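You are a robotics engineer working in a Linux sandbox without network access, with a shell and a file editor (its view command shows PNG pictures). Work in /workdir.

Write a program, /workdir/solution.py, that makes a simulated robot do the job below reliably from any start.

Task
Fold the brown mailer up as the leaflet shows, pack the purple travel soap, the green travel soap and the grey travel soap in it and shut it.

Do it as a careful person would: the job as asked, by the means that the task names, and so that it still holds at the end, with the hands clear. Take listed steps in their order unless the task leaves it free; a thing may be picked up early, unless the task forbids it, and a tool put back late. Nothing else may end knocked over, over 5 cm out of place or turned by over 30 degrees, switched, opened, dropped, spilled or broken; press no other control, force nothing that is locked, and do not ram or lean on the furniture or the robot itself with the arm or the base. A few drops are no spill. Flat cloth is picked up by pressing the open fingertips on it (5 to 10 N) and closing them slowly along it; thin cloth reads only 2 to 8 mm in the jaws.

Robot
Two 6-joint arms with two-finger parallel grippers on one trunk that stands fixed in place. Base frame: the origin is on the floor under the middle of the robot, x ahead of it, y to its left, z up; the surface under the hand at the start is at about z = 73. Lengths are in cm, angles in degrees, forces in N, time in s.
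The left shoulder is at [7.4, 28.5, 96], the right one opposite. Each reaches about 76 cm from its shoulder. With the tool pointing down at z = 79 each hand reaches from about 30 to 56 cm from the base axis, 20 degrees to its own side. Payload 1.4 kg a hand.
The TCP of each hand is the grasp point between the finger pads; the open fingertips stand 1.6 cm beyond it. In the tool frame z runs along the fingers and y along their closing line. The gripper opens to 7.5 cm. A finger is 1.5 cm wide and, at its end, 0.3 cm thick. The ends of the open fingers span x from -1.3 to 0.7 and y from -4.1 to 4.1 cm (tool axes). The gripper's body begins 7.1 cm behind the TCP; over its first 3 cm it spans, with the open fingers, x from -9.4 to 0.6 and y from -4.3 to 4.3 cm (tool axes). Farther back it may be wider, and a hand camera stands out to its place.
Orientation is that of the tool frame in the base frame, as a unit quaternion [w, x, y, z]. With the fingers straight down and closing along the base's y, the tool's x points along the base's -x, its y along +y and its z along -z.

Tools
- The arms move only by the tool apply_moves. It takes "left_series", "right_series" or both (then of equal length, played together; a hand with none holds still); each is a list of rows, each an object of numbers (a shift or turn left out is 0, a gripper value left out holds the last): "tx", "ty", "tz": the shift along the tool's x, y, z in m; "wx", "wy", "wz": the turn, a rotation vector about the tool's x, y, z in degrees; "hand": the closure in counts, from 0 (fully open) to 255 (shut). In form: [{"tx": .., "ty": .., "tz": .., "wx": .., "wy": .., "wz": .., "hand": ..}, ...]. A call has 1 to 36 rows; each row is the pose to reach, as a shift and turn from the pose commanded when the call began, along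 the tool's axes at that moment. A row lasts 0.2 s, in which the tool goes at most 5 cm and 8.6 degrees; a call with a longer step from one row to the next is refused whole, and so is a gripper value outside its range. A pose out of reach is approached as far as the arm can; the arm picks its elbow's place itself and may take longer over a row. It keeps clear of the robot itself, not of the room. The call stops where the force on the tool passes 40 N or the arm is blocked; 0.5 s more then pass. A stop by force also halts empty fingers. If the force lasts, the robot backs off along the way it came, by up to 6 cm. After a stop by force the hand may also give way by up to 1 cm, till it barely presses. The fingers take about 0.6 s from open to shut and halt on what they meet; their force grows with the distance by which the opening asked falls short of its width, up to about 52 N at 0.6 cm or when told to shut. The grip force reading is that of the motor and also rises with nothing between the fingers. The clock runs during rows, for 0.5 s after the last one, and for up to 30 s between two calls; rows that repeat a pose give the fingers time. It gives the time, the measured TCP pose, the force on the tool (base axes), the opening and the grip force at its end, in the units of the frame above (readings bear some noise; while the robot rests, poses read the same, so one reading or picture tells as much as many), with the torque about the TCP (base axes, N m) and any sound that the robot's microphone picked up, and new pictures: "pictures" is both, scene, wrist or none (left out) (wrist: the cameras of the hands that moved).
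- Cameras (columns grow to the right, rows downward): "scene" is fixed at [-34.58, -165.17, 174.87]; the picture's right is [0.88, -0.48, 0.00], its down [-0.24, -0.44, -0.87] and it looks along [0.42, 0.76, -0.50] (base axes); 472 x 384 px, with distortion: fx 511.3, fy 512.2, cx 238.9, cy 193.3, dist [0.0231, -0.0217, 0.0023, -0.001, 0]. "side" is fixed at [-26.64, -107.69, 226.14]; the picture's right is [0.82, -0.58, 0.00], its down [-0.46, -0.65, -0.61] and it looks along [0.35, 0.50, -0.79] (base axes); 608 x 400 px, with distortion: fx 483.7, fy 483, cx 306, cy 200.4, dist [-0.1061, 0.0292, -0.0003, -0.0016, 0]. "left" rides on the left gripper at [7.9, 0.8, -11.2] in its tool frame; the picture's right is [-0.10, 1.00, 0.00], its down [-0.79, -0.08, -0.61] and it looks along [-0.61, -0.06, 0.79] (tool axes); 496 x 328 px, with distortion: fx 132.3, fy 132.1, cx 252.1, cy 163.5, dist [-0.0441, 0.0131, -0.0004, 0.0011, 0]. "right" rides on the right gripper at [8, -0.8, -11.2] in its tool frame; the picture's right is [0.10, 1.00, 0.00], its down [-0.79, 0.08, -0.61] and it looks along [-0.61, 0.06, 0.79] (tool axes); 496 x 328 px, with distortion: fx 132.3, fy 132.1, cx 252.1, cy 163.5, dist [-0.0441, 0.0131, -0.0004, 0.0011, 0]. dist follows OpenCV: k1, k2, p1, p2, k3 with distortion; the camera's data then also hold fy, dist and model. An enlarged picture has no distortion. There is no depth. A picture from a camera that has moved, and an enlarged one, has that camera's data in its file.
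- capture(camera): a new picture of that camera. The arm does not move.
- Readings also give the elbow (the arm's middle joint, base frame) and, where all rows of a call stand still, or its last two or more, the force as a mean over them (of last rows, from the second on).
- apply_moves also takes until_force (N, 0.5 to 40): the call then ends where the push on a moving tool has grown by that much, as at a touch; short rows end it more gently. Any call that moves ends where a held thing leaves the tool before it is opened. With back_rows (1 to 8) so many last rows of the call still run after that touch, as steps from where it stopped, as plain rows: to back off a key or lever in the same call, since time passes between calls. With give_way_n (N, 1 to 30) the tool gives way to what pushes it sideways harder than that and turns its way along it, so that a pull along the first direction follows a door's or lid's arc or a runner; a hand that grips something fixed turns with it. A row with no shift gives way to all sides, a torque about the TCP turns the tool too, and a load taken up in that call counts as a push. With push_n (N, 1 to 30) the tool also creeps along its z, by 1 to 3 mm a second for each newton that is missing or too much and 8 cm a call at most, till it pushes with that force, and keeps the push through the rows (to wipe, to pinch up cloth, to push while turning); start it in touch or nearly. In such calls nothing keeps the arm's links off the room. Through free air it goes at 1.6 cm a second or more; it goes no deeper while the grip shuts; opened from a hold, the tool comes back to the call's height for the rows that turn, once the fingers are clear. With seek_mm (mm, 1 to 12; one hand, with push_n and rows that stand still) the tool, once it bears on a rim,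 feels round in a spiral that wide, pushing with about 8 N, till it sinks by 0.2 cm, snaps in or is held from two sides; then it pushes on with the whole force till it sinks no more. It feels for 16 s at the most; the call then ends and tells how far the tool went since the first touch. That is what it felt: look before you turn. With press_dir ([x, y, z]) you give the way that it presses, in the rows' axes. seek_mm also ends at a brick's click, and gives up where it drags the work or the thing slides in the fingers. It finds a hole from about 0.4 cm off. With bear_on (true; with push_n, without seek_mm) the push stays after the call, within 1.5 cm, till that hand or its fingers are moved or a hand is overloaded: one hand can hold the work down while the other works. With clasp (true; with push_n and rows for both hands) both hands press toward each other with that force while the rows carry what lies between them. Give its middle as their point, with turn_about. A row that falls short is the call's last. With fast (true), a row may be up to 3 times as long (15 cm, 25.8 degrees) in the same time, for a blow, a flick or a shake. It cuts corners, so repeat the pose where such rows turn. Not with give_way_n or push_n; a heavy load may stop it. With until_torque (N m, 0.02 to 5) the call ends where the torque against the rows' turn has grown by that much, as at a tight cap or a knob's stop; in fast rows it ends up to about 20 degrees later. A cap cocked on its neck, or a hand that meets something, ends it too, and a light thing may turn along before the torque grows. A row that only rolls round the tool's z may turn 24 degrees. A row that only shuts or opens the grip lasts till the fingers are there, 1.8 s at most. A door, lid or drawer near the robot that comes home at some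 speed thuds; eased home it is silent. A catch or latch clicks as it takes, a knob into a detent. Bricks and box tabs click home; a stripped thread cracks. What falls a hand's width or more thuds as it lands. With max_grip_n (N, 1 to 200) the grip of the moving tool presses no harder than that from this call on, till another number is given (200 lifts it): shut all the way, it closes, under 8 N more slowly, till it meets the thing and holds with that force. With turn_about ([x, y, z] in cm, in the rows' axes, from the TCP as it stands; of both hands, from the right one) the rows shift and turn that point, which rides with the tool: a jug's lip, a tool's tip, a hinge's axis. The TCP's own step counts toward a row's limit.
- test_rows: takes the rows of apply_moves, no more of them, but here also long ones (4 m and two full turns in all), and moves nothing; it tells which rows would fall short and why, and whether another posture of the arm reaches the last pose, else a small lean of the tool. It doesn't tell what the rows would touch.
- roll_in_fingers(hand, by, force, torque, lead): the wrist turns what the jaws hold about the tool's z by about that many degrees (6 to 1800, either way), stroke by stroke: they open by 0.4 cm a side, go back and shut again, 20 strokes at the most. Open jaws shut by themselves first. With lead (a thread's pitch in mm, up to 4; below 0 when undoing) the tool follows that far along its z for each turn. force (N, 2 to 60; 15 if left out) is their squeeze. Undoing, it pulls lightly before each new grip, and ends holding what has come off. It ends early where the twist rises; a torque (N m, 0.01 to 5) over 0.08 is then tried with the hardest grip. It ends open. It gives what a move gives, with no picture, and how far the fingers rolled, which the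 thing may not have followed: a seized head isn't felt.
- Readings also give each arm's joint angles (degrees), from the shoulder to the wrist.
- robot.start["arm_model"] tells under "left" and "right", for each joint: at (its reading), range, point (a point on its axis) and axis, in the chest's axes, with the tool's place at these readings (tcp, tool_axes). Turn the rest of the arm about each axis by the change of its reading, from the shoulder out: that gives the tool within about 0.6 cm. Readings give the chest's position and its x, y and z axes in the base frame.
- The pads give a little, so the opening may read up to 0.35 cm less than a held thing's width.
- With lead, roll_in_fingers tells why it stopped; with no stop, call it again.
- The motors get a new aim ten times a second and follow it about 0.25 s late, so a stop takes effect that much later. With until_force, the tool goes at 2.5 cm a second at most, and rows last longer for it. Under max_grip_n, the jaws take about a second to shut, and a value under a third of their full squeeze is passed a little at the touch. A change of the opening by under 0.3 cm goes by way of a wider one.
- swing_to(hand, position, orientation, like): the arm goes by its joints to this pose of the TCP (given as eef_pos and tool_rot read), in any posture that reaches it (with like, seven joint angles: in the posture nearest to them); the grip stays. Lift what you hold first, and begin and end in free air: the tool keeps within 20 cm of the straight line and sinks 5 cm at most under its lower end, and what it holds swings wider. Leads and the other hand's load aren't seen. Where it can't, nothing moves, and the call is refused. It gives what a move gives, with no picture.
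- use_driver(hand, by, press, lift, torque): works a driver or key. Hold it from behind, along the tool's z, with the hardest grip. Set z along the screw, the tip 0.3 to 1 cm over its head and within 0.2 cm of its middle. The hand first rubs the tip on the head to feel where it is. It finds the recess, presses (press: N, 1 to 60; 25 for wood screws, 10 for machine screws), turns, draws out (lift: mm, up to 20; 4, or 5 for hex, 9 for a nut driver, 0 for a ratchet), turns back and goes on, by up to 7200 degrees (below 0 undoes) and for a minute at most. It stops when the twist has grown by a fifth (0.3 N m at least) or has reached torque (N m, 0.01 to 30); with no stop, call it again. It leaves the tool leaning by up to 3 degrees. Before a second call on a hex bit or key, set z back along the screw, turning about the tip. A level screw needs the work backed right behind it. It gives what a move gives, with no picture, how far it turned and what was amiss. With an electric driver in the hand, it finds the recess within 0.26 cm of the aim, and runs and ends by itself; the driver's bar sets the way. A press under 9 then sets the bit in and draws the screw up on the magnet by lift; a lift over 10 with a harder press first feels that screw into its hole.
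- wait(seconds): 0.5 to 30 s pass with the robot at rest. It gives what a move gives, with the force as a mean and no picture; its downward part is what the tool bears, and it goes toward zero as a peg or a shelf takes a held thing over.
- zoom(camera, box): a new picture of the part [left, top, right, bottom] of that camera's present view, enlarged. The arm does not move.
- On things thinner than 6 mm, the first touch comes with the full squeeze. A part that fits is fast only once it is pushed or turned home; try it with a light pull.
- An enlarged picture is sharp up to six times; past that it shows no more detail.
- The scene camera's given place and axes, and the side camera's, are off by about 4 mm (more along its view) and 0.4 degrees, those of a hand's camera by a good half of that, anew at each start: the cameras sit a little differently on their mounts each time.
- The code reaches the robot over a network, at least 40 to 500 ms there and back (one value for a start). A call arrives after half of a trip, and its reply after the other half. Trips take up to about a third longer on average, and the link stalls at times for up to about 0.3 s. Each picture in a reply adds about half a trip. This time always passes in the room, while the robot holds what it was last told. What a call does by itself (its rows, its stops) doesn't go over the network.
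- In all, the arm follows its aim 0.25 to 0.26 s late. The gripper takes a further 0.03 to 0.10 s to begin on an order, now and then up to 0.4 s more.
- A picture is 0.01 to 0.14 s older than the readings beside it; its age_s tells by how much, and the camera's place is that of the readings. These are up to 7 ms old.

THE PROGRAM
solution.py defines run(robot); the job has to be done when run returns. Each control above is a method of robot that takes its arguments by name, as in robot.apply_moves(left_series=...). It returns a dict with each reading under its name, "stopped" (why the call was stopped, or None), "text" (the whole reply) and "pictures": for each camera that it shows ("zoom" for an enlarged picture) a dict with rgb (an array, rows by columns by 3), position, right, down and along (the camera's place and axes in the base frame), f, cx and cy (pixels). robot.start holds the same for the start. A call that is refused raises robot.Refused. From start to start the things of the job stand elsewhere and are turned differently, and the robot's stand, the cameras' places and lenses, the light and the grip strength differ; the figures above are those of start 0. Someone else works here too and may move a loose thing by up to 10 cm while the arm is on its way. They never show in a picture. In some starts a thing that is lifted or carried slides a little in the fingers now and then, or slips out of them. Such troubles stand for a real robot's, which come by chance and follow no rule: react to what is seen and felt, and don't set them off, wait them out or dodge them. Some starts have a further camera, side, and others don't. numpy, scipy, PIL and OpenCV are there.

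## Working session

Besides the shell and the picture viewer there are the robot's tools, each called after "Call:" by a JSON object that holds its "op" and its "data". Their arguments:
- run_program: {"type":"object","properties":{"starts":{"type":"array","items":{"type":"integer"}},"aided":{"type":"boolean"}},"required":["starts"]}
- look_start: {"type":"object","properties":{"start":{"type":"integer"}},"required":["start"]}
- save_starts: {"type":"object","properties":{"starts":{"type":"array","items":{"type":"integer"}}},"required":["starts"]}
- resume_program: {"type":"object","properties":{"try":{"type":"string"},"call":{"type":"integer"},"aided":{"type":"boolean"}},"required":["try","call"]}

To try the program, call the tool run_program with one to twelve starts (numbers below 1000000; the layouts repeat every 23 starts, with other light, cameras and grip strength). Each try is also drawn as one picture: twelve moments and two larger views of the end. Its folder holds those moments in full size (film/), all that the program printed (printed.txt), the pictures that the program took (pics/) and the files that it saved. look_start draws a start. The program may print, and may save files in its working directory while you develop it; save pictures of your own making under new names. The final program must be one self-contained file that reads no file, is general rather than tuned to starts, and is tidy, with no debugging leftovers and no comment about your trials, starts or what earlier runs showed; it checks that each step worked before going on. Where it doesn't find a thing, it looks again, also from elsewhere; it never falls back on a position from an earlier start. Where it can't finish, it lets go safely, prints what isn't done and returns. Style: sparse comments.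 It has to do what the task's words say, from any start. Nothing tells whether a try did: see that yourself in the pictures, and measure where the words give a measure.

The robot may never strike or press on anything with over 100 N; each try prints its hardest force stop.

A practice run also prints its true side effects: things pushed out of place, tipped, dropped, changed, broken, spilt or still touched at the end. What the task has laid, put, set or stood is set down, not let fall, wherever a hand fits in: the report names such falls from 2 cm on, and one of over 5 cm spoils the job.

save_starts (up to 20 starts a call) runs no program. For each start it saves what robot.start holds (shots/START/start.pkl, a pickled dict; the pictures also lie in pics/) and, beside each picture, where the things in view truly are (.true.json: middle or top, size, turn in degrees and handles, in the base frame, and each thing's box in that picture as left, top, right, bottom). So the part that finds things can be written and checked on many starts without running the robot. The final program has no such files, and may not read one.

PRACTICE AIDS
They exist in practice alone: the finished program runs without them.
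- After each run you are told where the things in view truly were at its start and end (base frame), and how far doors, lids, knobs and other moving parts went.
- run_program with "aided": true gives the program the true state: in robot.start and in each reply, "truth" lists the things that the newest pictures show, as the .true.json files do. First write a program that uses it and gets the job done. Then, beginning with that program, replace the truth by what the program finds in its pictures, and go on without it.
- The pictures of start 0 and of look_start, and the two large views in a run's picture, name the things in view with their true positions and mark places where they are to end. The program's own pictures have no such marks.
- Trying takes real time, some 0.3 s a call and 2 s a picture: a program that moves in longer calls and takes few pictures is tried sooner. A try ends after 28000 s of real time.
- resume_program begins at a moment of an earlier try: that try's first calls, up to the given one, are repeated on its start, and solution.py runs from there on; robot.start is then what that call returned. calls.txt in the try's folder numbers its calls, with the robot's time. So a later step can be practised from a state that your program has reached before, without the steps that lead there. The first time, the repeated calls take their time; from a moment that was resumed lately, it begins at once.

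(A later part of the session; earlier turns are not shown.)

```bash
cd /workdir/src; cat a_core.py b_model.py c_shape.py
```

```text
import re
from copy import copy
from functools import lru_cache
from types import SimpleNamespace
import numpy as np
import cv2
from scipy.spatial.transform import Rotation as Rot
from scipy.ndimage import gaussian_filter, map_coordinates
from scipy.spatial.distance import cdist

SIDES = ('left', 'right')
UP = np.array([0.0, 0.0, 1.0])
TABLE = 73.0
JOINT_STIFFNESS = np.array([80.0, 80, 80, 10, 10, 10])
MOST_GIVE = 10.5, 18.0
JOINT_FRICTION = np.array([0.3, 0.55, 0.5, 0.06, 0.06, 0.06])


def unit(v):
    v = np.asarray(v, float)
    return v / np.linalg.norm(v)


def cross(a, b):
    return np.array([a[1] * b[2] - a[2] * b[1], a[2] * b[0] - a[0] * b[2], a[0] * b[1] - a[1] * b[0]], float)


def rot(axis, deg):
    return cv2.Rodrigues(unit(axis) * np.radians(deg))[0]


def pose(p=(0, 0, 0), R=np.eye(3)):
    T = np.eye(4)
    T[:3, :3] = R
    T[:3, 3] = p
    return T


def inv(T):
    return pose(-T[:3, :3].T @ T[:3, 3], T[:3, :3].T)


def apply(T, pts):
    return np.asarray(pts, float) @ T[:3, :3].T + T[:3, 3]


def rotvec(R):
    return Rot.from_matrix(R).as_rotvec(degrees=True)


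def turn(point, axis, deg):
    R = rot(axis, deg)
    return pose(np.asarray(point, float) - R @ np.asarray(point, float), R)


def blend(A, B, s):
    R = A[:3, :3] @ Rot.from_rotvec(s * rotvec(A[:3, :3].T @ B[:3, :3]), degrees=True).as_matrix()
    return pose(A[:3, 3] + s * (B[:3, 3] - A[:3, 3]), R)


def gap(A, B):
    return np.linalg.norm(A[:3, 3] - B[:3, 3]), np.linalg.norm(rotvec(A[:3, :3].T @ B[:3, :3]))


def axes(z, x):
    z = unit(z)
    x = unit(np.asarray(x, float) - z * np.dot(x, z))
    return np.column_stack([x, cross(z, x), z])


def read_pose(reply, side):
    w, x, y, z = reply[side + '_tool_rot']
    return pose(reply[side + '_eef_pos'], Rot.from_quat([x, y, z, w]).as_matrix())


class Arm:
    """Closed-form kinematics of one arm, from the model that the robot reports."""

    def __init__(self, start, side):
        m = start['arm_model'][side]
        chest = pose(start['chest position'], np.array(start['chest axes']).T)
        pts = apply(chest, m['point'])
        ax = np.array(m['axis']) @ chest[:3, :3].T
        tool = chest @ pose(m['tcp'], np.array(m['tool_axes']).T)
        q = m['at']
        self.base = np.array([pts[0][0], pts[0][1], pts[1][2]])
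        self.offset = np.linalg.norm((pts[1] - pts[0])[:2])
        self.upper = np.linalg.norm(pts[3] - pts[1])
        self.fore = np.linalg.norm(pts[4] - pts[3])
        wrist = pts[5] + unit(ax[5]) * np.dot(pts[6] - pts[5], unit(ax[5]))
        self.link = np.linalg.norm(wrist - pts[4])
        self.wrist = apply(inv(tool), wrist)
        f = pts[4] - pts[3]
        self.crank = q[1] + q[3] - np.degrees(np.arctan2(np.linalg.norm(f[:2]), f[2]))
        self.range = np.array([m['range'][i] for i in (0, 1, 3, 4, 5, 6)])
        self.usual = np.array([-30 * np.sign(self.base[1]), 35, 90, 35, 90, 0])

    def solve(self, T):
        """Joint angles, the margin to the nearest limit (degrees), and the joints' places."""
        w = apply(T, self.wrist)
        d = w - self.base
        yaw = np.arctan2(d[1], d[0])
        out = np.array([np.cos(yaw), np.sin(yaw), 0.0])
        lat = np.array([-out[1], out[0], 0.0])
        z = T[:3, 2]
        side = np.degrees(np.arcsin(np.clip(z @ lat, -1, 1)))
        pitch = np.arctan2(z @ out, z[2]) % (2 * np.pi)
        along = out * np.sin(pitch) + UP * np.cos(pitch)
        k = cross(lat, along)
        roll = np.degrees(np.arctan2(-T[:3, 1] @ k, T[:3, 0] @ k))
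        p4 = w - self.link * along
        shoulder = self.base + self.offset * out
        r, h = (p4 - shoulder) @ out, (p4 - shoulder)[2]
        span = np.hypot(r, h)
        c = (span ** 2 - self.upper ** 2 - self.fore ** 2) / (2 * self.upper * self.fore)
        bend = np.arccos(np.clip(c, -1, 1))
        a = np.arctan2(r, h) - np.arctan2(self.fore * np.sin(bend), self.upper + self.fore * np.cos(bend))
        q2, q3 = np.degrees(a), np.degrees(bend) + self.crank
        q = np.array([np.degrees(yaw), q2, q3, np.degrees(pitch) - q2 - q3, 90 - side, roll])
        margin = min(np.min(q - self.range[:, 0]), np.min(self.range[:, 1] - q),
                     (self.upper + self.fore - 0.5 - span) * 4)
        elbow = shoulder + self.upper * (out * np.sin(a) + UP * np.cos(a))
        return q, margin, np.array([shoulder, elbow, p4, w])

    def within(self, T):
        """T, or a pose near it that keeps off the joints' limits and the arm's full stretch."""
        q, margin, _ = self.solve(T)
        if margin > 1:
            return T
        low = self.range[:, 0] + 1
        low[2] = self.crank + 12
        return self.bent(T, np.clip(q, low, self.range[:, 1] - 1) - q)

    def screws(self, T):
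        """A point on each joint's axis, and that axis, with the tool at T."""
        q, _, (shoulder, elbow, p4, w) = self.solve(T)
        a = np.radians(q[0])
        lat = np.array([-np.sin(a), np.cos(a), 0.0])
        return [(self.base, UP), (shoulder, lat), (elbow, lat), (p4, lat),
                (w, cross(lat, unit(w - p4))), (w, T[:3, 2])]

    def bent(self, T, degrees):
        """The tool's pose after the joints have turned on from T by these angles."""
        for (p, a), d in list(zip(self.screws(T), degrees))[::-1]:
            T = turn(p, a, d) @ T
        return T

    def levers(self, T, point):
        return np.array([cross(a, apply(T, point) - p) / 100 for p, a in self.screws(T)])

    def pressing(self, T, point, force, most=MOST_GIVE):
        """The command under which the soft joints rest at T while that tool point exerts the force."""
        give = np.degrees(self.levers(T, point) @ force / JOINT_STIFFNESS)
        return self.bent(T, give / max(1, *np.divide(gap(T, self.bent(T, give)), most)))

    def stiffness(self, T, point):
        """Newtons per centimetre by which that tool point is pushed aside."""
        levers = self.levers(T, point)
        return np.linalg.inv(100 * levers.T / JOINT_STIFFNESS @ levers)

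    def exerted(self, command, T, point):
        """The force that the tool point exerts, from how far the joints stand off their command."""
        torque = np.radians(self.solve(command)[0] - self.solve(T)[0]) * JOINT_STIFFNESS
        return np.linalg.lstsq(self.levers(T, point) / JOINT_FRICTION[:, None], torque / JOINT_FRICTION, rcond=None)[0]

    def error_terms(self, T):
        """How offset, sag and gear error of each joint enter its true angle."""
        q, _, (shoulder, elbow, p4, w) = self.solve(T)
        masses = [(1.2, (shoulder + elbow) / 2), (1.0, (elbow + p4) / 2), (0.45, (p4 + w) / 2), (0.4, w),
                  (0.75, apply(T, [-4, 0, -9.5]))]
        load = [sum(m * 0.098 * cross(UP, c - p) @ a for m, c in masses[max(i - 1, 0):])
                for i, (p, a) in enumerate(self.screws(T))]
        return np.hstack([np.eye(6), np.diag(load / np.array([1, 5, 5, 1, 1, 1])), np.diag(np.radians(q - self.usual))])
from a_core import *

# The blank in its own frame: x to the right, y towards the lid, z up from the table.
CARD = 0.3
HALF_OUTLINES = {
    'base': (None, None, [(10.33, -5.4), (10.33, 5.4)]),
    'front': ('base', (0, -5.4), [(10.0, -12.68), (10.0, -5.4)]),
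    'back': ('base', (0, 5.4), [(10.0, 5.4), (10.0, 12.68)]),
    'lid': ('back', (0, 12.68), [(9.22, 12.68), (9.22, 23.18)]),
    'tuck': ('lid', (0, 23.18), [(8.72, 23.18), (8.72, 27.7), (8.55, 28.55), (8.05, 29.3), (7.3, 29.8), (6.4, 29.98)]),
}
SIDE_OUTLINES = {
    'outer': ('base', 10.33, [(10.33, -5.55), (17.63, -5.55), (17.63, 5.55), (10.33, 5.55)]),
    'top': ('outer', 17.63, [(17.63, -5.2), (18.33, -5.2), (18.33, 5.2), (17.63, 5.2)]),
    'inner': ('top', 18.33, [(18.33, -5.18), (25.45, -4.9), (25.45, 4.9), (18.33, 5.18)]),
    'ear_f': ('front', 10.0, [(10.0, -12.52), (12.5, -12.35), (14.95, -10.95), (14.95, -6.1), (14.55, -5.72), (10.0, -5.72)]),
    'ear_b': ('back', 10.0, [(10.0, 5.72), (14.55, 5.72), (14.95, 6.1), (14.95, 10.95), (12.5, 12.35), (10.0, 12.52)]),
    'wing': ('lid', 9.22, [(9.22, 13.0), (10.3, 13.2), (11.4, 13.7), (12.8, 14.7), (14.2, 16.0), (15.55, 17.5),
                           (15.55, 20.35), (9.22, 22.6)]),
}
SIGN = {'R': 1, 'L': -1}


def build_panels():
    panels = {}
    for name, (parent, pivot, half) in HALF_OUTLINES.items():
        outline = half + [(-x, y) for x, y in half[::-1]]
        panels[name] = (parent, pivot and np.array([*pivot, CARD / 2]), pivot and unit([0, pivot[1], 0]), np.array(outline))
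    for s, k in SIGN.items():
        for name, (parent, x, outline) in SIDE_OUTLINES.items():
            parent = parent + s if parent in SIDE_OUTLINES else parent
            outline = np.array(outline)[::k] * [k, 1]
            panels[name + s] = (parent, np.array([k * x, 0, CARD / 2]), np.array([k, 0.0, 0]), outline)
    return panels


PANELS = build_panels()
HINGES = [n for n in PANELS if n != 'base']
FLAT = {n: 0.0 for n in HINGES}


def panel_frames(angles):
    """For each panel, the transform from its place in the flat blank to its place when folded."""
    frames = {'base': np.eye(4)}
    for name in HINGES:
        parent, pivot, out, _ = PANELS[name]
        frames[name] = frames[parent] @ turn(pivot, np.cross(out, UP), angles[name])
    return frames


def beyond(outline, xy):
    """How far the points lie outside a convex outline."""
    e = np.roll(outline, -1, 0) - outline
    n = np.column_stack([e[:, 1], -e[:, 0]]) / np.linalg.norm(e, axis=1)[:, None]
    return np.max(xy[..., :2] @ n.T - np.sum(outline * n, 1), axis=-1)


def inside(outline, xy, margin=0.0):
    return beyond(outline, xy) < margin


def distance(outlines, xy):
    return np.min([beyond(o, xy) for o in outlines] + [np.full(xy.shape[:-1], 99.0)], 0)


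def hull(points):
    return cv2.convexHull(np.array(points, np.float32)[:, :2].copy())[:, 0].astype(float)


def disc(middle, radius):
    return hull([middle[:2] + radius * np.array([np.cos(a), np.sin(a)]) for a in np.arange(16) * np.pi / 8])


def footprints(frames):
    return [hull([apply(F, [x, y, z]) for x, y in p[3] for z in (0, CARD)]) for F, p in zip(frames, PANELS.values())]
from b_model import *

SHELF = np.array([-10, -40, 80.5]), np.array([15.5, 40, 86.5])


@lru_cache(maxsize=None)
def hand_spheres(width):
    """Spheres (x, y, z, radius) that fill the gripper, in the tool frame."""
    out = []
    for z in (1.4, 0.8, 0.1, -0.7, -1.6, -2.6, -3.8, -5.2, -6.6):
        r = np.interp(-z, [-1.6, 1.3, 5.3], [0.16, 0.38, 1.15])
        heel = np.interp(-z, [-1.6, 2.7, 4.2], [-0.45, -4.6, -9.2])
        for x in np.linspace(0.75 - r, heel + r, 2 + int((0.7 - heel - 2 * r) / (0.4 + r))):
            out += [(x, k * (width / 2 + r), z, r) for k in (1, -1)]
    out += [(x, y, -8.6, 1.4) for x in np.linspace(-8, -0.5, 5) for y in np.linspace(-2.9, 2.9, 4)]
    out += [(-4.4, 0, z, 3.0) for z in (-11, -13.5, -16, -18.5)] + [(-8, 0, -11.5, 1.6)]
    out += [(x, 0, -12, 0.9) for x in (-0.5, 1.2, 2.9, 4.6, 6.2)] + [(8.3, 0, -11.7, 2.2)]
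    return np.array(out)


def arm_spheres(arm, T, width):
    """Spheres that fill the hand and its arm, in the base frame, and the margin to the joint limits."""
    _, margin, (shoulder, elbow, p4, w) = arm.solve(T)
    hand = hand_spheres(round(float(width), 1))
    lat = np.cross(UP, unit((w - arm.base) * [1, 1, 0]))
    motor = np.cross(lat, unit(w - p4))
    links = [(*(w - d * motor), 3.2) for d in (4, 7)] + [(*p4, 3.8), (*(p4 + w) / 2, 3.5)]
    links += [(*(p4 + s * (elbow - p4)), 3.6) for s in np.linspace(0.15, 1, 6)]
    links += [(*(elbow + s * (shoulder - elbow)), 4.0) for s in (0.2, 0.4, 0.6)]
    return np.vstack([np.column_stack([apply(T, hand[:, :3]), hand[:, 3]]), links]), margin


def block_distance(spheres, low, high):
    d = np.maximum(low - spheres[:, :3], spheres[:, :3] - high)
    return np.linalg.norm(np.maximum(d, 0), axis=1) + np.minimum(d.max(1), 0) - spheres[:, 3]


def mutual_distance(a, b):
    return np.min(cdist(a[:, :3], b[:, :3]) - a[:, 3:] - b[:, 3])


def panel_distance(spheres, frame, outline):
    p = apply(inv(frame), spheres[:, :3])
    e = np.roll(outline, -1, 0) - outline
    d = p[:, None, :2] - outline
    t = np.clip(np.sum(d * e, 2) / np.sum(e * e, 1), 0, 1)
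    side = np.linalg.norm(d - t[..., None] * e, axis=2).min(1) * ~inside(outline, p[:, :2])
    return np.hypot(side, p[:, 2] - CARD / 2) - CARD / 2 - spheres[:, 3]


def prism_distance(spheres, outline, height):
    aside, above = beyond(outline, spheres), spheres[:, 2] - TABLE - height
    return np.min(np.hypot(aside.clip(0), above.clip(0)) - spheres[:, 3])
```

```bash
cd /workdir/src; cat e_motion.py e_slide.py
```

```text
from d_table import *

TIP = np.array([0.15, 0.0, 1.5])
OPEN = 7.5
LOAD = np.array([[x, y, 1.2, 1.2] for x in (-4.6, 0, 2.6) for y in (-1.5, 1.5)])


class Trouble(Exception):
    pass


def other(side):
    return SIDES[side == 'left']


def tip_at(point, R, tip=TIP):
    return pose(np.asarray(point, float) - R @ tip, R)


class Rig:
    """Moves the arms, in true coordinates, and looks."""

    def __init__(self, robot):
        self.robot = robot
        self.arms = {s: Arm(robot.start, s) for s in SIDES}
        self.sight = Sight(self.arms)
        self.command = {s: read_pose(robot.start, s) for s in SIDES}
        self.opening = {s: OPEN for s in SIDES}
        self.grip_limit = {s: 200 for s in SIDES}
        self.reply = robot.start
        self.lenses = {}
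        self.lenses = {name: self.view(name, picture) for name, picture in robot.start['pictures'].items()}
        self.fixed = [name for name in self.lenses if name not in SIDES]
        self.table, self.stands, self.soaps = None, [], {}
        self.adrift, self.clicks = set(), 0
        self.carrying = None
        self.random = np.random.default_rng(0)

    def reading(self, side):
        return read_pose(self.reply, side)

    def width(self, side):
        return self.reply[side + '_gripper_width']

    def where(self, side):
        return self.sight.true(side, self.reading(side))

    def spheres(self, side):
        return arm_spheres(self.arms[side], self.where(side), self.width(side))[0]

    def aim(self, side, T, force=None, tip=TIP, most=MOST_GIVE):
        T = self.sight.aim(side, T)
        return self.arms[side].within(T if force is None else self.arms[side].pressing(T, tip, force, most))

    def play(self, plans, **options):
        """plans: for each hand, rows of (command, opening). Tells whether all of them ran as asked."""
        count = len(next(iter(plans.values())))
        for first in range(0, count, 36):
            series = {}
            for side, rows in plans.items():
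                series[side + '_series'] = []
                for T, opening in rows[first:first + 36]:
                    D = inv(self.command[side]) @ T
                    values = np.r_[D[:3, 3] / 100, rotvec(D[:3, :3]), np.clip(255 * (1 - opening / OPEN), 0, 255)]
                    series[side + '_series'].append(dict(zip(('tx', 'ty', 'tz', 'wx', 'wy', 'wz', 'hand'), values.tolist())))
                self.command[side], self.opening[side] = T, opening
            self.reply = self.robot.apply_moves(**series, **options)
            rest = {s: plans.get(s, [(self.command[s], self.opening[s])] * count) for s in SIDES}
            if 'now the measured' in self.reply['text']:
                self.command = {side: self.reading(side) for side in SIDES}
            slip = re.search(r'row (\d+).*left the tool', self.reply['stopped'] or '')
            if slip and self.carrying is None:
                rest = {s: list(zip(*rows[first + int(slip[1]) - 1:])) for s, rows in rest.items()}
                return self.together({s: r[0] for s, r in rest.items()}, {s: r[1] for s, r in rest.items()}, 4.6, **options)
            if self.reply['stopped'] or 'out of reach' in self.reply['text']:
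                self.adrift.update(SIDES)
                if re.search('force|blocked', self.reply['stopped'] or ''):
                    raise Trouble(self.reply['stopped'])
                return False
        return True

    def anchor(self, side):
        """In free air, after a call that ended early: makes sure of the pose that the robot holds as commanded."""
        T = self.reading(side)
        try:
            self.reply = self.robot.swing_to(hand=side, position=T[:3, 3].tolist(), orientation=list(self.reply[side + '_tool_rot']),
                                             like=list(self.reply[side + '_joint angles']))
        except self.robot.Refused:
            pass
        self.command[side] = T
        self.adrift.discard(side)

    def together(self, commands, openings={}, speed=1.5, **options):
        """Leads each hand through its commands, all in step; speed: cm in a row."""
        plans = {side: [(self.command[side], self.opening[side])] for side in commands}
        for i in range(len(next(iter(commands.values())))):
            gaps = [gap(plans[side][-1][0], commands[side][i]) for side in plans]
            count = 1 + int(max(max(far / speed, angle / min(8, 5 * speed)) for far, angle in gaps))
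            for side, rows in plans.items():
                last, was = rows[-1]
                opening = openings[side][i] if side in openings else was
                rows += [(blend(last, commands[side][i], s), was + s * (opening - was)) for s in np.arange(1, count + 1) / count]
        return self.play({side: rows[1:] for side, rows in plans.items()}, **options)

    def move(self, side, commands, opening=None, speed=1.5, grip=None, **options):
        if grip is not None and grip != self.grip_limit[side]:
            options['max_grip_n'] = self.grip_limit[side] = grip
        return self.together({side: commands}, {} if opening is None else {side: np.broadcast_to(opening, len(commands))}, speed, **options)

    def jaws(self, side, opening, grip=200):
        return self.move(side, [self.command[side]], opening, grip=grip)

    def settle(self, side, T, within=0.12):
        """Goes straight to T and takes out what friction leaves."""
        goal = self.aim(side, T)
        self.move(side, [goal])
        for _ in range(3):
            miss = goal[:3, 3] - self.reading(side)[:3, 3]
            if np.linalg.norm(miss) < within or np.linalg.norm(miss) > 1.0:
                break
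            self.move(side, [pose(miss) @ self.command[side]])

    def wait(self, seconds):
        self.reply = self.robot.wait(seconds=seconds)

    def room_check(self, side, width):
        """A function that gives the clearances (cm) of this arm, at a pose, to everything known."""
        panels = [(F, p[3], apply(F, [*p[3].mean(0), 0])) for F, p in zip(self.sight.frames(), PANELS.values())
                  if apply(F, np.pad(p[3], ((0, 0), (0, 1))))[:, 2].max() > TABLE + 0.4]
        neighbour = self.spheres(other(side))
        prisms = [(outline, 32) for outline in self.stands] + [(soap_outline(F), SOAP[2]) for F in self.soaps.values()]

        def clearances(T):
            S, margin = arm_spheres(self.arms[side], T, width)
            if self.carrying is not None:
                S = np.vstack([np.column_stack([apply(T, LOAD[:, :3]), LOAD[:, 3]]), S])
            card = 9.0
            for F, outline, middle in panels:
                close = S[np.linalg.norm(S[:, :3] - middle, axis=1) - S[:, 3] < 14]
                card = min(card, panel_distance(close, F, outline).min(initial=9))
            things = [prism_distance(S, *prism) for prism in prisms]
            return np.array([margin / 2, np.min(S[:, 2] - S[:, 3]) - TABLE - CARD, block_distance(S[:-3], *SHELF).min(),
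                             mutual_distance(S, neighbour), card, min(things, default=9)])
        return clearances

    def route(self, side, goal, width):
        """A clear way by the joints from where the hand is to the goal, as poses."""
        arm, start = self.arms[side], self.where(side)
        clearances = self.room_check(side, width)
        ends = [(T, clearances(T)) for T in (start, goal)]
        q0, q1 = arm.solve(start)[0], arm.solve(goal)[0]
        if ends[1][1][0] < 0:
            raise Trouble('the %s hand cannot reach its place' % side)

        def at(q):
            return arm.bent(start, q - q0)

        def free(T):
            need = np.min([c - 0.25 + 0.2 * max(0, np.dot(gap(T, E), [1, 0.2]) - 1) for E, c in ends] + [np.full(6, 1.8)], 0)
            return np.all(clearances(T) > need)

        def steps(a, b):
            count = 1 + int(np.max(abs(b - a) * [1.0, 0.9, 0.7, 0.45, 0.35, 0.25]) / 1.6)
            return [a + s * (b - a) for s in np.arange(1, count + 1) / count]

        def joined(a, b):
            qs = steps(a, b)
            return all(free(at(q)) for q in qs[2::4] + qs[0::4] + qs[1::2])

        def exits(T, q):
            found = [q]
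            for shift in (6 * UP, -6 * T[:3, 2], 12 * UP, 10 * UP - 6 * T[:3, 2], 20 * UP):
                r, margin, _ = arm.solve(pose(shift) @ T)
                if margin > 2 and joined(q, r):
                    found.append(r)
            return found

        def ways():
            yield [q0, q1]
            outs, ins = exits(start, q0), exits(goal, q1)
            for a, b in sorted(((a, b) for a in outs for b in ins), key=lambda p: np.abs(np.r_[p[0] - q0, p[1] - q1]).sum()):
                yield [q0, a, b, q1]
            for i in range(150):
                a, b = outs[self.random.integers(len(outs))], ins[self.random.integers(len(ins))]
                via = np.clip((a + b) / 2 + self.random.normal(0, 10 + i / 5, 6), arm.range[:, 0] + 5, arm.range[:, 1] - 5)
                if np.allclose(arm.solve(at(via))[0], via, atol=0.5) and free(at(via)):
                    yield [q0, a, via, b, q1]

        for way in ways():
            legs = list(zip(way, way[1:]))
            if all(joined(a, b) for a, b in (legs[1:-1] or legs)):
                return [at(q) for a, b in legs if np.any(a != b) for q in steps(a, b)[::-2][::-1]] or [goal]
        raise Trouble('no clear way for the %s hand' % side)

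    def travel(self, side, goal, opening=None):
        opening = self.opening[side] if opening is None else opening
        if side in self.adrift:
            self.anchor(side)
        if opening < self.opening[side]:
            self.jaws(side, opening)
        way = self.route(side, goal, self.width(side))
        if not self.move(side, [self.aim(side, T) for T in way], speed=4.5):
            raise Trouble('the %s arm was stopped on its way' % side)
        if opening > self.opening[side]:
            self.jaws(side, opening)

    def view(self, name, picture):
        view = View(name, picture, self.reading(name) if name in SIDES else None, np.vstack([self.spheres(s) for s in SIDES]),
                    self.lenses[name].tint if self.lenses else None)
        view.jitter = self.sight.local.get(name, view.jitter)
        self.sight.place(view)
        return view

    def capture(self, name):
        return self.view(name, self.robot.capture(camera=name)['pictures'][name])

    def picture(self, name, points):
        """An enlarged picture of the part of that camera's view that holds the points."""
        lens = copy(self.lenses[name])
        low, high = np.zeros(2), lens.size
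        if name in SIDES:
            lens.pose = self.where(name) @ inv(lens.reading) @ lens.given
            low, high = np.array([70, 0]), np.array([lens.size[0] - 70, 0.68 * lens.size[1]])
        uv = lens.project(points[lens.shows(points)])
        if len(uv) < 3:
            return None
        a, b = np.clip(uv.min(0) - 8, low, high), np.clip(uv.max(0) + 8, low, high)
        half = np.max(np.maximum((b - a) / lens.size, 1 / 6)) * lens.size / 2
        middle = np.clip((a + b) / 2, half, lens.size - half)
        reply = self.robot.zoom(camera=name, box=np.r_[middle - half, middle + half].round().astype(int).tolist())
        return self.view(name, reply['pictures']['zoom'])

    def pictures(self, names, points):
        return [v for v in (self.picture(n, points) for n in names) if v]

    def look(self, slide=1.0, doubts={}, names=('left', 'right', 'scene')):
        """Measures the mailer anew. Where it isn't as expected, it is looked for all over the table."""
        views = self.pictures(names, spread(self.sight.frames(), EDGE_POINTS, EDGE_OWNER))
        fit = self.sight.fit(views, slide, doubts)
        if fit.share < 0.55:
            views += [self.capture(name) for name in self.lenses]
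            fit = max((self.sight.fit(views, 2.0, doubts, box) for box in (None, self.sight.search(views))), key=lambda f: f.good)
            if fit.share < 0.4:
                raise Trouble('the mailer does not look as it should')
        self.sight.accept(fit)
        return fit
from e_motion import *

OUTWARD = {'left': 1, 'right': -1}
SURVEY = [([38, 33, 100], [0.4, 0, -1], [-1, 0, 0]), ([42, 18, 101], [0.25, -0.25, -1], [-0.2, 1, 0]),
          ([33, 48, 101], [0.25, 0.2, -1], [-1, -0.4, 0])]
SURE = 0.42


def heading(T):
    return np.degrees(np.arctan2(T[1, 0], T[0, 0]))


def wrap(degrees):
    return (degrees + 180) % 360 - 180


def on_table(x, y, yaw):
    return pose([x, y, TABLE], rot(UP, yaw))


def slant(azimuth, dip):
    a, d = np.radians([azimuth, dip])
    return np.array([np.cos(a) * np.cos(d), np.sin(a) * np.cos(d), -np.sin(d)])


def facing(k, azimuth, dip, roll):
    """A hand's axes: it points along the slant, and its camera is rolled away from below. k = -1 mirrors it."""
    R = axes(slant(azimuth, dip), slant(azimuth, dip + 90)) @ rot(UP, roll)
    return axes(R[:, 2] * [k, 1, 1], R[:, 0] * [k, 1, 1])


class Mover(Rig):
    """Finds the things, and slides them about on the table."""

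    def raise_hand(self, side, point, z, x):
        m = np.array([1, OUTWARD[side], 1])
        self.travel(side, pose(m * point, axes(m * z, m * x)))

    def park(self, side):
        self.raise_hand(side, [33, 31, 93], [0.35, -0.35, -1], [-1, 0.5, 0])

    def survey(self):
        views = list(self.lenses.values())
        for count, station in enumerate(SURVEY):
            for side in sorted(SIDES, key=lambda s: -OUTWARD[s] * self.where(s)[1, 3]):
                self.raise_hand(side, *station)
            views += [self.capture(side) for side in SIDES]
            if count == 0:
                views += [self.capture(name) for name in self.fixed]
                continue
            fit = self.sight.fit(views, 2.0, {}, self.sight.search(views))
            if fit.share < 0.55:
                continue
            self.sight.accept(fit)
            self.table, self.stands = chart_table([v for v in views if v.name in SIDES], footprints(self.sight.frames()))
            found = {kind: find_soap(views, kind, self.table) for kind in SOAPS}
            self.soaps = {kind: soap for kind, (soap, score) in found.items() if score > SURE}
            if len(self.soaps) == len(SOAPS):
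                return
        raise Trouble('the mailer or one of the soaps was not found')

    def look_at_soap(self, side, kind):
        """Measures a soap anew, from nearby if it is still there. Tells how far off it was."""
        was = self.soaps[kind][:3, 3]
        corners = np.pad(disc(was, 9), ((0, 0), (0, 1)), constant_values=was[2])
        soap, score = find_soap(self.pictures([side], corners), kind, disc(was, 4))
        if score < SURE:
            soap = self.seek_soap(side, kind)
        self.soaps[kind] = soap
        return np.linalg.norm(soap[:3, 3] - was)

    def seek_soap(self, side, kind):
        views = []
        for station in [None] + SURVEY:
            if station:
                self.raise_hand(side, *station)
            views += [self.capture(name) for name in ([side] if station else self.lenses)]
            soap, score = find_soap(views, kind, self.table)
            if score > SURE + 0.1:
                break
        if score < SURE:
            raise Trouble('the %s soap is nowhere to be seen' % kind)
        return soap

    def easiest(self, side, points):
        """The axes in which this hand best brings its fingertips to all of these points."""
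        clearances = self.room_check(side, 0)
        k, out = OUTWARD[side], np.mean(points, 0) - self.arms[side].base
        azimuth = np.degrees(np.arctan2(out[1], out[0]))
        options = [facing(1, azimuth, dip, k * roll) for dip, roll in ((65, 0), (55, 0), (47, 0), (78, 0), (78, 60), (78, -60), (88, 85), (88, -85))]

        def room(R):
            c = np.array([clearances(tip_at(p + h * UP, R)) for p in points for h in (0, 3)])
            return min(c[:, [0, 2]].min(), c[1::2, 4:].min() + 2, 4)
        return max(options, key=room)

    def stroke(self, thing, goal, fingers, force=6.0):
        """Presses fingertips on a thing and draws it along the table. fingers: each hand's spot on the thing, and its axes."""
        spots, level = {s: spot for s, (spot, _) in fingers.items()}, {s: apply(thing, spot)[2] for s, (spot, _) in fingers.items()}

        def play(stages, speed=1.2):
            self.together({s: [self.aim(s, tip_at(p, R), -f * force * UP) for p, f in stages(s)] for s, (_, R) in fingers.items()}, speed=speed)

        def tips():
            return {s: np.r_[apply(self.where(s), TIP)[:2], level[s]] for s in fingers}

        play(lambda s: [(apply(thing, spots[s]), f) for f in (0, 1)], 0.4)
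        spots = {s: apply(inv(thing), p) for s, p in tips().items()}
        count = 2 + int(max(np.multiply(gap(thing, goal), [1, 0.2])))
        play(lambda s: [(apply(blend(thing, goal, u), spots[s]), 1) for u in np.linspace(0, 1, count)])
        aims = {s: apply(goal, spots[s]) for s in fingers}
        for _ in range(4):
            miss = {s: apply(goal, spots[s]) - p for s, p in tips().items()}
            if max(map(np.linalg.norm, miss.values())) < 0.6:
                break
            play(lambda s: [(aims[s] + u * miss[s], 1) for u in (0.33, 0.67, 1)])
            aims = {s: aims[s] + miss[s] for s in fingers}
        now = tips()
        play(lambda s: [(aims[s] + u * (now[s] - aims[s]), 1) for u in (0.3, 0.6, 1)]
             + [(now[s] + h * UP, f) for h, f in ((0, 0.5), (0, 0), (1.5, 0), (4, 0))])

    def soap_side(self, kind):
        return SIDES[int(self.soaps[kind][1, 3] < 0)]

    def soap_places(self, kind, keep_off):
        """Free places for a soap near its arm, the best first, and whether it can slide to each."""
        soap, base = self.soaps[kind], self.arms[self.soap_side(kind)].base
        others = [soap_outline(F) for name, F in self.soaps.items() if name != kind]
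        fixed = footprints(self.sight.frames()) + self.stands
        xy = grid((26, -70), (68, 70), soap[2, 3], 1.5).reshape(-1, 3)
        reach = np.linalg.norm((xy - base)[:, :2], axis=1)
        room = np.min([-beyond(self.table, xy) - 7.5, distance(others, xy) - 9.5, distance(fixed, xy) - 8,
                       distance(keep_off, xy) - 6.5, reach - 24, (60 if keep_off else 42) - reach], 0)
        xy, reach = xy[room > 0], reach[room > 0]
        shift = xy - soap[:3, 3]
        rim = apply(soap, np.array([[x, y, 0] for x in (-1, -0.3, 0.3, 1) for y in (-1, 0, 1)]) * SOAP / 2)
        steps = np.linspace(0, 1, 12)[:, None] * shift[:, None]
        along = distance(others + fixed, steps[:, :, None] + rim).min(2)
        need = np.minimum(along[:, :1] - 0.3 + 0.1 * np.linalg.norm(steps, axis=2), 2)
        slides = np.all(along > need, 1)
        order = np.argsort(np.linalg.norm(shift, axis=1) + 0.8 * (reach - 43).clip(0) + 25 * ~slides)
        return list(zip(xy[order], slides[order]))

    def slide_soap(self, kind, place):
        side, soap, top = self.soap_side(kind), self.soaps[kind], (SOAP[2] / 2 - 0.05) * UP
        R = self.easiest(side, [soap[:3, 3] + top, place + top])
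        self.travel(side, tip_at(soap[:3, 3] + top + 3.5 * UP, R), 0)
        if self.look_at_soap(side, kind) < 2:
            goal = pose(place, self.soaps[kind][:3, :3])
            self.stroke(self.soaps[kind], goal, {side: (top, R)}, 5)
            self.soaps[kind] = goal
            self.look_at_soap(side, kind)

    def flat_room(self, box):
        """How far the flat blank, at this pose, is from the leaflet and from the robot's column."""
        return distance(self.stands + [disc(np.zeros(2), 7.5)], apply(box, EDGE_POINTS)).min()

    def work_place(self):
        """Where the blank lies while its front and back walls are raised."""
        def cost(box):
            rim = apply(box, [[x, y, 0] for x in (-10.5, 10.5) for y in (-5.4, 5.4)])
            return (abs(box[0, 3] - 43) + 2 * abs(box[1, 3] - 8) + 5 * max(0, 3 - self.flat_room(box))
                    + 4 * max(0, 1 + beyond(self.table, rim).max()))
        return min((on_table(x, y, -168) for x in range(34, 49) for y in (6, 8, 10)), key=cost)

    def next_stroke(self, box, goal):
        angle = np.clip(wrap(heading(goal) - heading(box)), -58, 58)

        def cost(end):
            room = min(self.flat_room(blend(box, end, u)) for u in np.linspace(0.15, 1, 7))
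            return (abs(wrap(heading(goal) - heading(end))) / 4 + 0.7 * gap(end, goal)[0] + 20 * max(0, min(2.5, self.flat_room(box)) - room)
                    + 20 * max(0, 11 + beyond(self.table, end[:3, 3])) + 2 * max(0, gap(box, end)[0] - 20))
        middles = [goal[:2, 3] + [dx, dy] for dx in (0, -2, -4, -7, -10, 3) for dy in (0, (box - goal)[1, 3] / 2)]
        return min((on_table(*m, heading(box) + share * angle) for m in middles for share in (1, 0.6, 0.3, 0)), key=cost)

    def sweep(self, goal):
        """What the blank will pass over on its way to the goal."""
        box, covered = self.sight.box, []
        for _ in range(5):
            end = self.next_stroke(box, goal)
            for u in np.linspace(0, 1, 2 + int(max(np.divide(gap(box, end), [4, 9])))):
                covered += footprints(self.sight.frames(blend(box, end, u)))
            box = end
            if max(gap(box, goal)) < 0.1:
                break
        return covered

    def drag_blank(self, end):
        """One stroke with a fingertip of each hand. The blank lags a little in the turn."""
        box = self.sight.box
        angle = wrap(heading(end) - heading(box))
        fingers = {}
        for side in sorted(SIDES, key=lambda s: -OUTWARD[s] * box[1, 3]):
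            spot = apply(inv(box), box[:3, 3] + rot(UP, -angle / 2) @ [0, 11 * OUTWARD[side], 0.25])
            fingers[side] = spot, self.easiest(side, [apply(T, spot) for T in (box, blend(box, end, 0.5), end)])
            self.travel(side, tip_at(apply(box, spot) + 3 * UP, fingers[side][1]), 0)
        self.look()
        if max(np.divide(gap(box, self.sight.box), [1.3, 8])) < 1:
            self.stroke(box, end @ turn([0, 0, 0], UP, np.clip(0.3 * angle, -5, 5)), fingers)
            self.sight.box = end
            self.look(2.0)
```

```bash
cd /workdir/src; cat f_fold.py
```

```text
from e_slide import *

SIDE_OF = {1: 'right', -1: 'left'}
LETTER = {1: 'R', -1: 'L'}
PALM = np.array([0.6, 0, -7.1])


def on_wall(k, angle, x, r, off):
    """A point of the front (k = -1) or back wall: r from its crease, off outside its middle plane."""
    c, s = np.cos(np.radians(angle)), np.sin(np.radians(angle))
    return np.array([x, k * (5.4 + r * c + off * s), CARD / 2 + r * s - off * c])


class Folder(Mover):
    """The single folds. Poses are written for the box's right side; k = -1 mirrors them."""

    def tool(self, k, point, z, x, tip=TIP):
        m = np.array([k, 1, 1])
        return self.sight.box @ tip_at(m * point, axes(m * z, m * x), tip)

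    def push(self, k, force):
        return self.sight.box[:3, :3] @ (np.array([k, 1, 1]) * force)

    def pry(self, x, last, dwell):
        """One fingertip pins the front crease; the other grips the wall's edge and lifts it by friction."""
        arm, flat = self.arms['right'], self.sight.angles['front'] < 8
        level, share = (-2.2, 0.3) if flat else (2, 1)
        axis, out = -self.sight.box[:3, 0], -self.sight.box[:3, 1]

        def tip(which=1.0):
            return np.array([0.55, -which * (self.width('right') / 2 + 0.1), 1.5])

        def jaws_at(height):
            R = rot([-1, 0, 0], level)
            return self.tool(1, [x, -5.55 if flat else -5.3, height], R @ [-0.5, 0, -1], R @ [1, 0, 0], [0.55, -3.85, 1.5])

        def bear(T, which, force=20):
            return arm.within(arm.pressing(T, tip(which), -force * UP))

        def state(tag):
            self.note(tag, self.tip_in_box('right', tip()).round(2), self.tip_in_box('right', tip(-1)).round(2), self.width('right'))

        self.travel('right', jaws_at(2.5 if flat else 5), OPEN)
        self.look(0.7, {'front': 3}, ['right'])
        self.settle('right', jaws_at(1.3))
        self.move('right', [pose(-UP) @ self.command['right'], bear(self.sight.aim('right', jaws_at(0.1)), share)], speed=0.45)
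        for left in (2, 1, 0):
            for _ in range(2 * flat):
                self.move('right', [bear(self.reading('right'), share)])
            self.jaws('right', 5.0, grip=10)
            state('shut')
            short = OPEN - self.width('right')
            if not (flat and left and 0.42 < short < 1.8):
                break
            T = self.reading('right')
            raised, step = turn(apply(T, tip(-1)), axis, -4) @ T, pose(-out * short / 2)
            self.move('right', [bear(raised, -1, 14), bear(step @ raised, -1, 14)], [5.0, OPEN], speed=0.8)
            self.move('right', [bear(step @ T, share)], speed=0.8)
        T = self.reading('right')
        self.move('right', [bear(turn(apply(T, tip()), axis, a) @ T, 1) for a in np.r_[0:6:2, np.linspace(10, last, 7)]], speed=1.3)
        held = self.width('right') > 5.5 and not self.reply['stopped']
        state('HELD' if held else 'LOST')
        self.mark('rolled')
        if held and dwell:
            self.wait(dwell)
        self.jaws('right', OPEN)
        T = self.reading('right')
        self.move('right', [T, pose(2 * UP) @ T, pose(6 * UP - 3 * T[:3, 2]) @ T])
        return held

    def spot(self, k, point, attitude, tip=TIP):
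        return self.sight.box @ tip_at(np.array([k, 1, 1]) * point, facing(k, *attitude), tip)

    def lead(self, k, path, attitude, force=(0, 0, 0), speed=1.2, **options):
        """Leads the fingertips through points of the box's frame."""
        side = SIDE_OF[k]
        attitude, force = np.broadcast_to(attitude, (len(path), 3)), np.broadcast_to(force, (len(path), 3))
        return self.move(side, [self.aim(side, self.spot(k, p, a), self.push(k, f)) for p, a, f in zip(path, attitude, force)],
                         speed=speed, **options)

    def hold(self, k, spot, attitude, force, height=1.0):
        point = np.array([*spot, CARD])
        back = -slant(*attitude[:2])
        self.travel(SIDE_OF[k], self.spot(k, point + height * UP + 3 * back, attitude), 0)
        self.lead(k, [point + height * UP], attitude)
        self.lead(k, [point - 0.2 * UP, point], attitude, [0 * UP, -force * UP], 0.5)
        self.held = k, point, attitude
        self.brace = SIDE_OF[k], self.spot(k, point, attitude), -force * UP

    def unhold(self):
        k, point, attitude = self.held
        self.lead(k, [point, point + UP - 5 * slant(*attitude[:2])], attitude)

    def tip_in_box(self, side, tip=TIP):
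        return apply(inv(self.sight.box) @ self.where(side), tip)

    def press(self, side, stages, speed=1.2, openings=None):
        """Leads one hand through poses at which it exerts forces, while the holding hand bears against them."""
        holder, T, force = self.brace
        return self.together({side: [self.aim(side, P, f) for P, f in stages],
                              holder: [self.aim(holder, T, force - f * [1, 1, 0]) for _, f in stages]},
                             {} if openings is None else {side: openings}, speed)

    def bend(self, side, stage, angles, dwell, limit=16):
        """Folds a panel against a load that is learnt on the way. stage(angle) gives pose, normal and expected load."""
        extra = 0.0
        for i, angle in enumerate(np.r_[angles, [angles[-1]] * 4]):
            T, normal, load = stage(angle)
            self.press(side, [(T, normal * (load + extra))])
            lag = (apply(T, TIP) - apply(self.where(side), TIP)) @ normal
            self.note(round(angle), self.tip_in_box(side).round(1), round(lag, 2), round(load + extra, 1), self.tip_in_box(other(side)).round(1))
            if i % 3 == 2:
                self.mark('%d' % angle)
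            if angle == angles[-1] and lag < 0.2:
                break
            give = normal @ np.linalg.solve(self.arms[side].stiffness(T, TIP), normal)
            extra = np.clip(extra + np.clip(0.7 * lag / give, -2, 2), -load, limit - load)
        self.wait(dwell)
        self.mark('peak')
        back = [stage(a) for a in np.linspace(angle, 0.6 * angle - 15, 9)]
        self.press(side, [(T, n * (load + extra) * max(0, 1 - i / 6)) for i, (T, n, _) in enumerate(back)])

    def wall_stage(self, k, wall, x, attitudes):
        def stage(angle):
            attitude = [np.interp(angle, list(attitudes), v) for v in zip(*attitudes.values())]
            normal = self.push(k, on_wall(wall, angle, 0, 0, 0) - on_wall(wall, angle, 0, 0, 1))
            return self.spot(k, on_wall(wall, angle, x, 6.1, 0.35), attitude), normal, 2 + angle / 25
        return stage

    def under_lid(self):
        rest, presser, rod = self.sight.angles['front'], (85, 66, 0), (75 - heading(self.sight.box), 18, 90)
        arc = [on_wall(-1, a, 0, 5.3, -0.25) for a in np.linspace(rest + 8, 0, 7)]
        self.travel('right', self.spot(1, [4, 32, 3], rod), 0)
        self.travel('left', self.spot(-1, arc[0] + 4 * UP, presser), 0)
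        self.lead(-1, arc[:1], presser)
        self.lead(-1, arc, presser, np.outer(np.linspace(0, 4, 7), -UP), 0.3)
        self.lead(1, [[1.5, 15.5, 2.2]], rod)
        self.mark('under', 'right')
        self.lead(-1, arc[::-1] + [arc[0] + 3 * UP], presser, speed=0.8)
        self.hold(-1, (-1, -1.5), (90, 52, 90), 17, 3)
        self.mark('holding', 'left')

    def finish_front(self):
        self.hold(1, (5.5, 3.9), (140, 66, -42), 10)
        stage = self.wall_stage(-1, -1, -2.5, {30: (100, 19, 90), 95: (100, 21, 90), 148: (105, 30, 90)})
        start = self.sight.angles['front']
        self.travel('left', pose(-3 * self.sight.box[:3, 1]) @ stage(start - 6)[0], 0)
        self.bend('left', stage, np.linspace(start - 6, 152, 11), 12)
        self.lead(-1, [[-3.9, -12, 8]], (90, 30, 90))
        self.mark('front')
        self.lead(1, [[5.5, 3.9, CARD], [5.5, 3, 4], [6, 1, 11]], self.held[2])

    def grip_front(self, k, dip=65, x=4.5):
        side, attitude = SIDE_OF[k], (180, dip, 0)
        grasp = self.spot(k, [x, -5.4, 4.5], attitude)
        self.travel(side, self.spot(k, [x, -6, 9], attitude), 4.5)
        self.lead(k, [[x, -5.8, 4.5]], attitude)
        self.move(side, [self.aim(side, grasp)], 0, grip=200)
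        self.wait(1)
        self.gripped = side, inv(self.sight.box) @ grasp

    def shift_box(self, goal, press=1.5, lean=0):
        side, grasp = self.gripped
        box, grasp = self.sight.box, turn([0, -5.4, 0], [1, 0, 0], lean) @ grasp
        self.move(side, [self.aim(side, blend(box, goal, u) @ grasp, -press * UP) for u in np.linspace(0, 1, 7)[1:]])
        self.sight.box = goal
        self.brace = side, goal @ grasp, -press * UP

    def let_go(self):
        side, grasp = self.gripped
        self.jaws(side, 3.5)
        self.move(side, [self.aim(side, pose(5 * UP) @ self.sight.box @ grasp)])

    def fold_ear(self, k, wall, peak=150):
        angle = self.sight.angles['back' if wall > 0 else 'front']
        attitude = (188, 27, 90) if wall > 0 else (172, 27, 90)

        def point(a, r=3.8, off=0.6):
            c, s = np.cos(np.radians(a)), np.sin(np.radians(a))
            return on_wall(wall, angle, 10 + r * c + off * s, 1.3, off * c - r * s)

        def stage(a, load):
            return self.spot(k, point(a), attitude), self.push(k, unit(point(a, off=0) - point(a))) * load

        self.travel(SIDE_OF[k], self.spot(k, point(0, 7, 2.5), attitude), 0)
        self.lead(k, [point(0, 3.8, 2), point(0)], attitude)
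        self.press(SIDE_OF[k], [stage(a, min(2.5, a / 20)) for a in np.linspace(0, peak, 12)])
        self.wait(3)
        self.mark('ear peak', SIDE_OF[k])
        self.press(SIDE_OF[k], [stage(a, 0) for a in (110, 90, 70)])
        self.lead(k, [point(40, 5.5), point(30, 8)], attitude)

    def jaw_pose(self, k, point, dip, opening=0, lean=27):
        """The hand points in at the side wall, jaws above each other, with the lower fingertip at the point."""
        z = slant(180, dip) + [0, np.tan(np.radians(lean)), 0]
        return self.tool(k, point, z, np.array([0, -1.0, 0]), TIP - [0, k * (opening / 2 + 0.15), 0])

    def under_side(self, k):
        side, flat = SIDE_OF[k], self.sight.box
        self.travel(side, self.jaw_pose(k, [29, -3.5, 1.5], 24), 0)
        self.shift_box(flat @ turn([-k * 10.33, 0, 0], [0, -k, 0], 16), 0)
        tilted, self.sight.box = self.sight.box, flat
        self.mark('tilt')
        self.move(side, [self.aim(side, self.jaw_pose(k, [21, -2, 1.3], 23))])
        self.sight.box = tilted
        self.shift_box(flat, 9, 8)
        self.mark('lowered', side)

    def side_sweep(self, k, stages, y=-0.5, lean=27):
        """stages: the outer wall's angle, the lower fingertip's height on it, the hand's dip, its push and its opening."""
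        poses = []
        for angle, r, dip, load, opening in stages:
            c, s = np.cos(np.radians(angle)), np.sin(np.radians(angle))
            poses.append((self.jaw_pose(k, [10.33 + r * c + 0.3 * s, y, 0.15 + r * s - 0.3 * c], dip, opening, lean),
                          self.push(k, [-s * load, 0, c * load])))
        self.press(SIDE_OF[k], poses, openings=[s[-1] for s in stages])
        self.mark(str(stages[-1]), SIDE_OF[k])

    def raise_side(self, k):
        side = SIDE_OF[k]
        self.side_sweep(k, [(12, 8, 23, 1, 0), (20, 6.2, 23, 1, 0), (40, 6, 23, 2, 0), (60, 6, 24, 2, 0), (75, 6, 25, 2.5, 0), (90, 6, 27, 3, 0)])

    def leave_side(self, k):
        self.side_sweep(k, [(70, 6, 25, 1.5, 0), (50, 6, 23, 0.5, 0), (35, 7, 23, 0, 0)])
        self.move(SIDE_OF[k], [self.aim(SIDE_OF[k], self.jaw_pose(k, [23, -1, 4], 24))], speed=3)
        self.sight.angles['outer' + LETTER[k]] = 48

    def roll_side(self, k):
        """Rolls the inner wall over between the open jaws, and keeps the double wall pinched."""
        side = SIDE_OF[k]
        self.travel(side, self.jaw_pose(k, [23, -1, 2], 24), 0)
        self.side_sweep(k, [(15, 8.5, 24, 0, 0), (25, 6.5, 24, 0, 2), (45, 5.5, 24, 0.5, 6), (60, 5.5, 24, 1, 6), (75, 5.5, 26, 1.5, 6),
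                            (90, 5.5, 30, 2, 6), (90, 5.5, 45, 2, 6), (90, 5.5, 65, 2, 6)])
        self.side_sweep(k, [(90, 5.5, 78, 2, 6.6), (90, 4.3, 90, 1, 6.2), (90, 3, 90, 0, 5.2), (90, 2, 90, 0, 3.9)], 1.0, 32)
        self.side_sweep(k, [(90, 1.5, 90, 0, 2.4), (90, 1.3, 90, 0, 1.6)], 1.5, 36)
        self.sight.angles.update({'outer' + LETTER[k]: 90, 'top' + LETTER[k]: 80, 'inner' + LETTER[k]: 100,
                                  'ear_f' + LETTER[k]: 90, 'ear_b' + LETTER[k]: 90})
        self.clamp_side(k)

    def bear_on_side(self, k, force, opening, grip=None):
        side, seat = SIDE_OF[k], self.jaw_pose(k, [10.33, 1.5, 1.3], 90, 0.4, 36)
        self.move(side, [self.aim(side, seat, -force * UP, PALM, (13, 22))], opening, 0.8, grip)
        self.brace = side, seat, -force * UP
        self.clicks += self.reply['text'].count('click')
        self.mark('f%d %s' % (force, opening), side)

    def clamp_side(self, k):
        self.bear_on_side(k, 0, 0, 200)
        self.bear_on_side(k, 0, 1.4)
        self.bear_on_side(k, 8, 1.4)
        self.bear_on_side(k, 8, 0, 8)

    def seat_side(self, k):
        """Presses the top down with the palm; the tabs click as the jaws let the inner wall slide."""
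        self.clicks = 0
        for attempt in range(3):
            if attempt:
                self.clamp_side(k)
            self.bear_on_side(k, 29, 0)
            self.bear_on_side(k, 29, 1.4)
            self.bear_on_side(k, 8, 1.4)
            if self.clicks >= 2:
                self.bear_on_side(k, 8, 0, 30)
                return True

    def right_back_wall(self, k):
        """Pinches this side's back ear and draws the back wall upright by it."""
        side, angle = SIDE_OF[k], self.sight.angles['back']

        def pinch(x, r=2.5):
            return self.jaw_pose(k, on_wall(1, angle, x + 0.15, r, -3.0), 90, 0, 12)

        self.travel(side, pinch(11, 9), 4.5)
        self.move(side, [self.aim(side, T) for T in (pinch(11), pinch(10))], [4.5, 2])
        self.jaws(side, 0)
        self.mark('pinched', side)
        box = self.sight.box
        T = box @ turn([0, 5.4, 0], [1, 0, 0], 88.5 - angle) @ inv(box) @ pinch(10)
        self.move(side, [self.aim(side, T)])
        self.brace = side, T, 0 * UP
        self.mark('back', side)

    def mark(self, *a):
        pass

    def note(self, *a):
        pass
```

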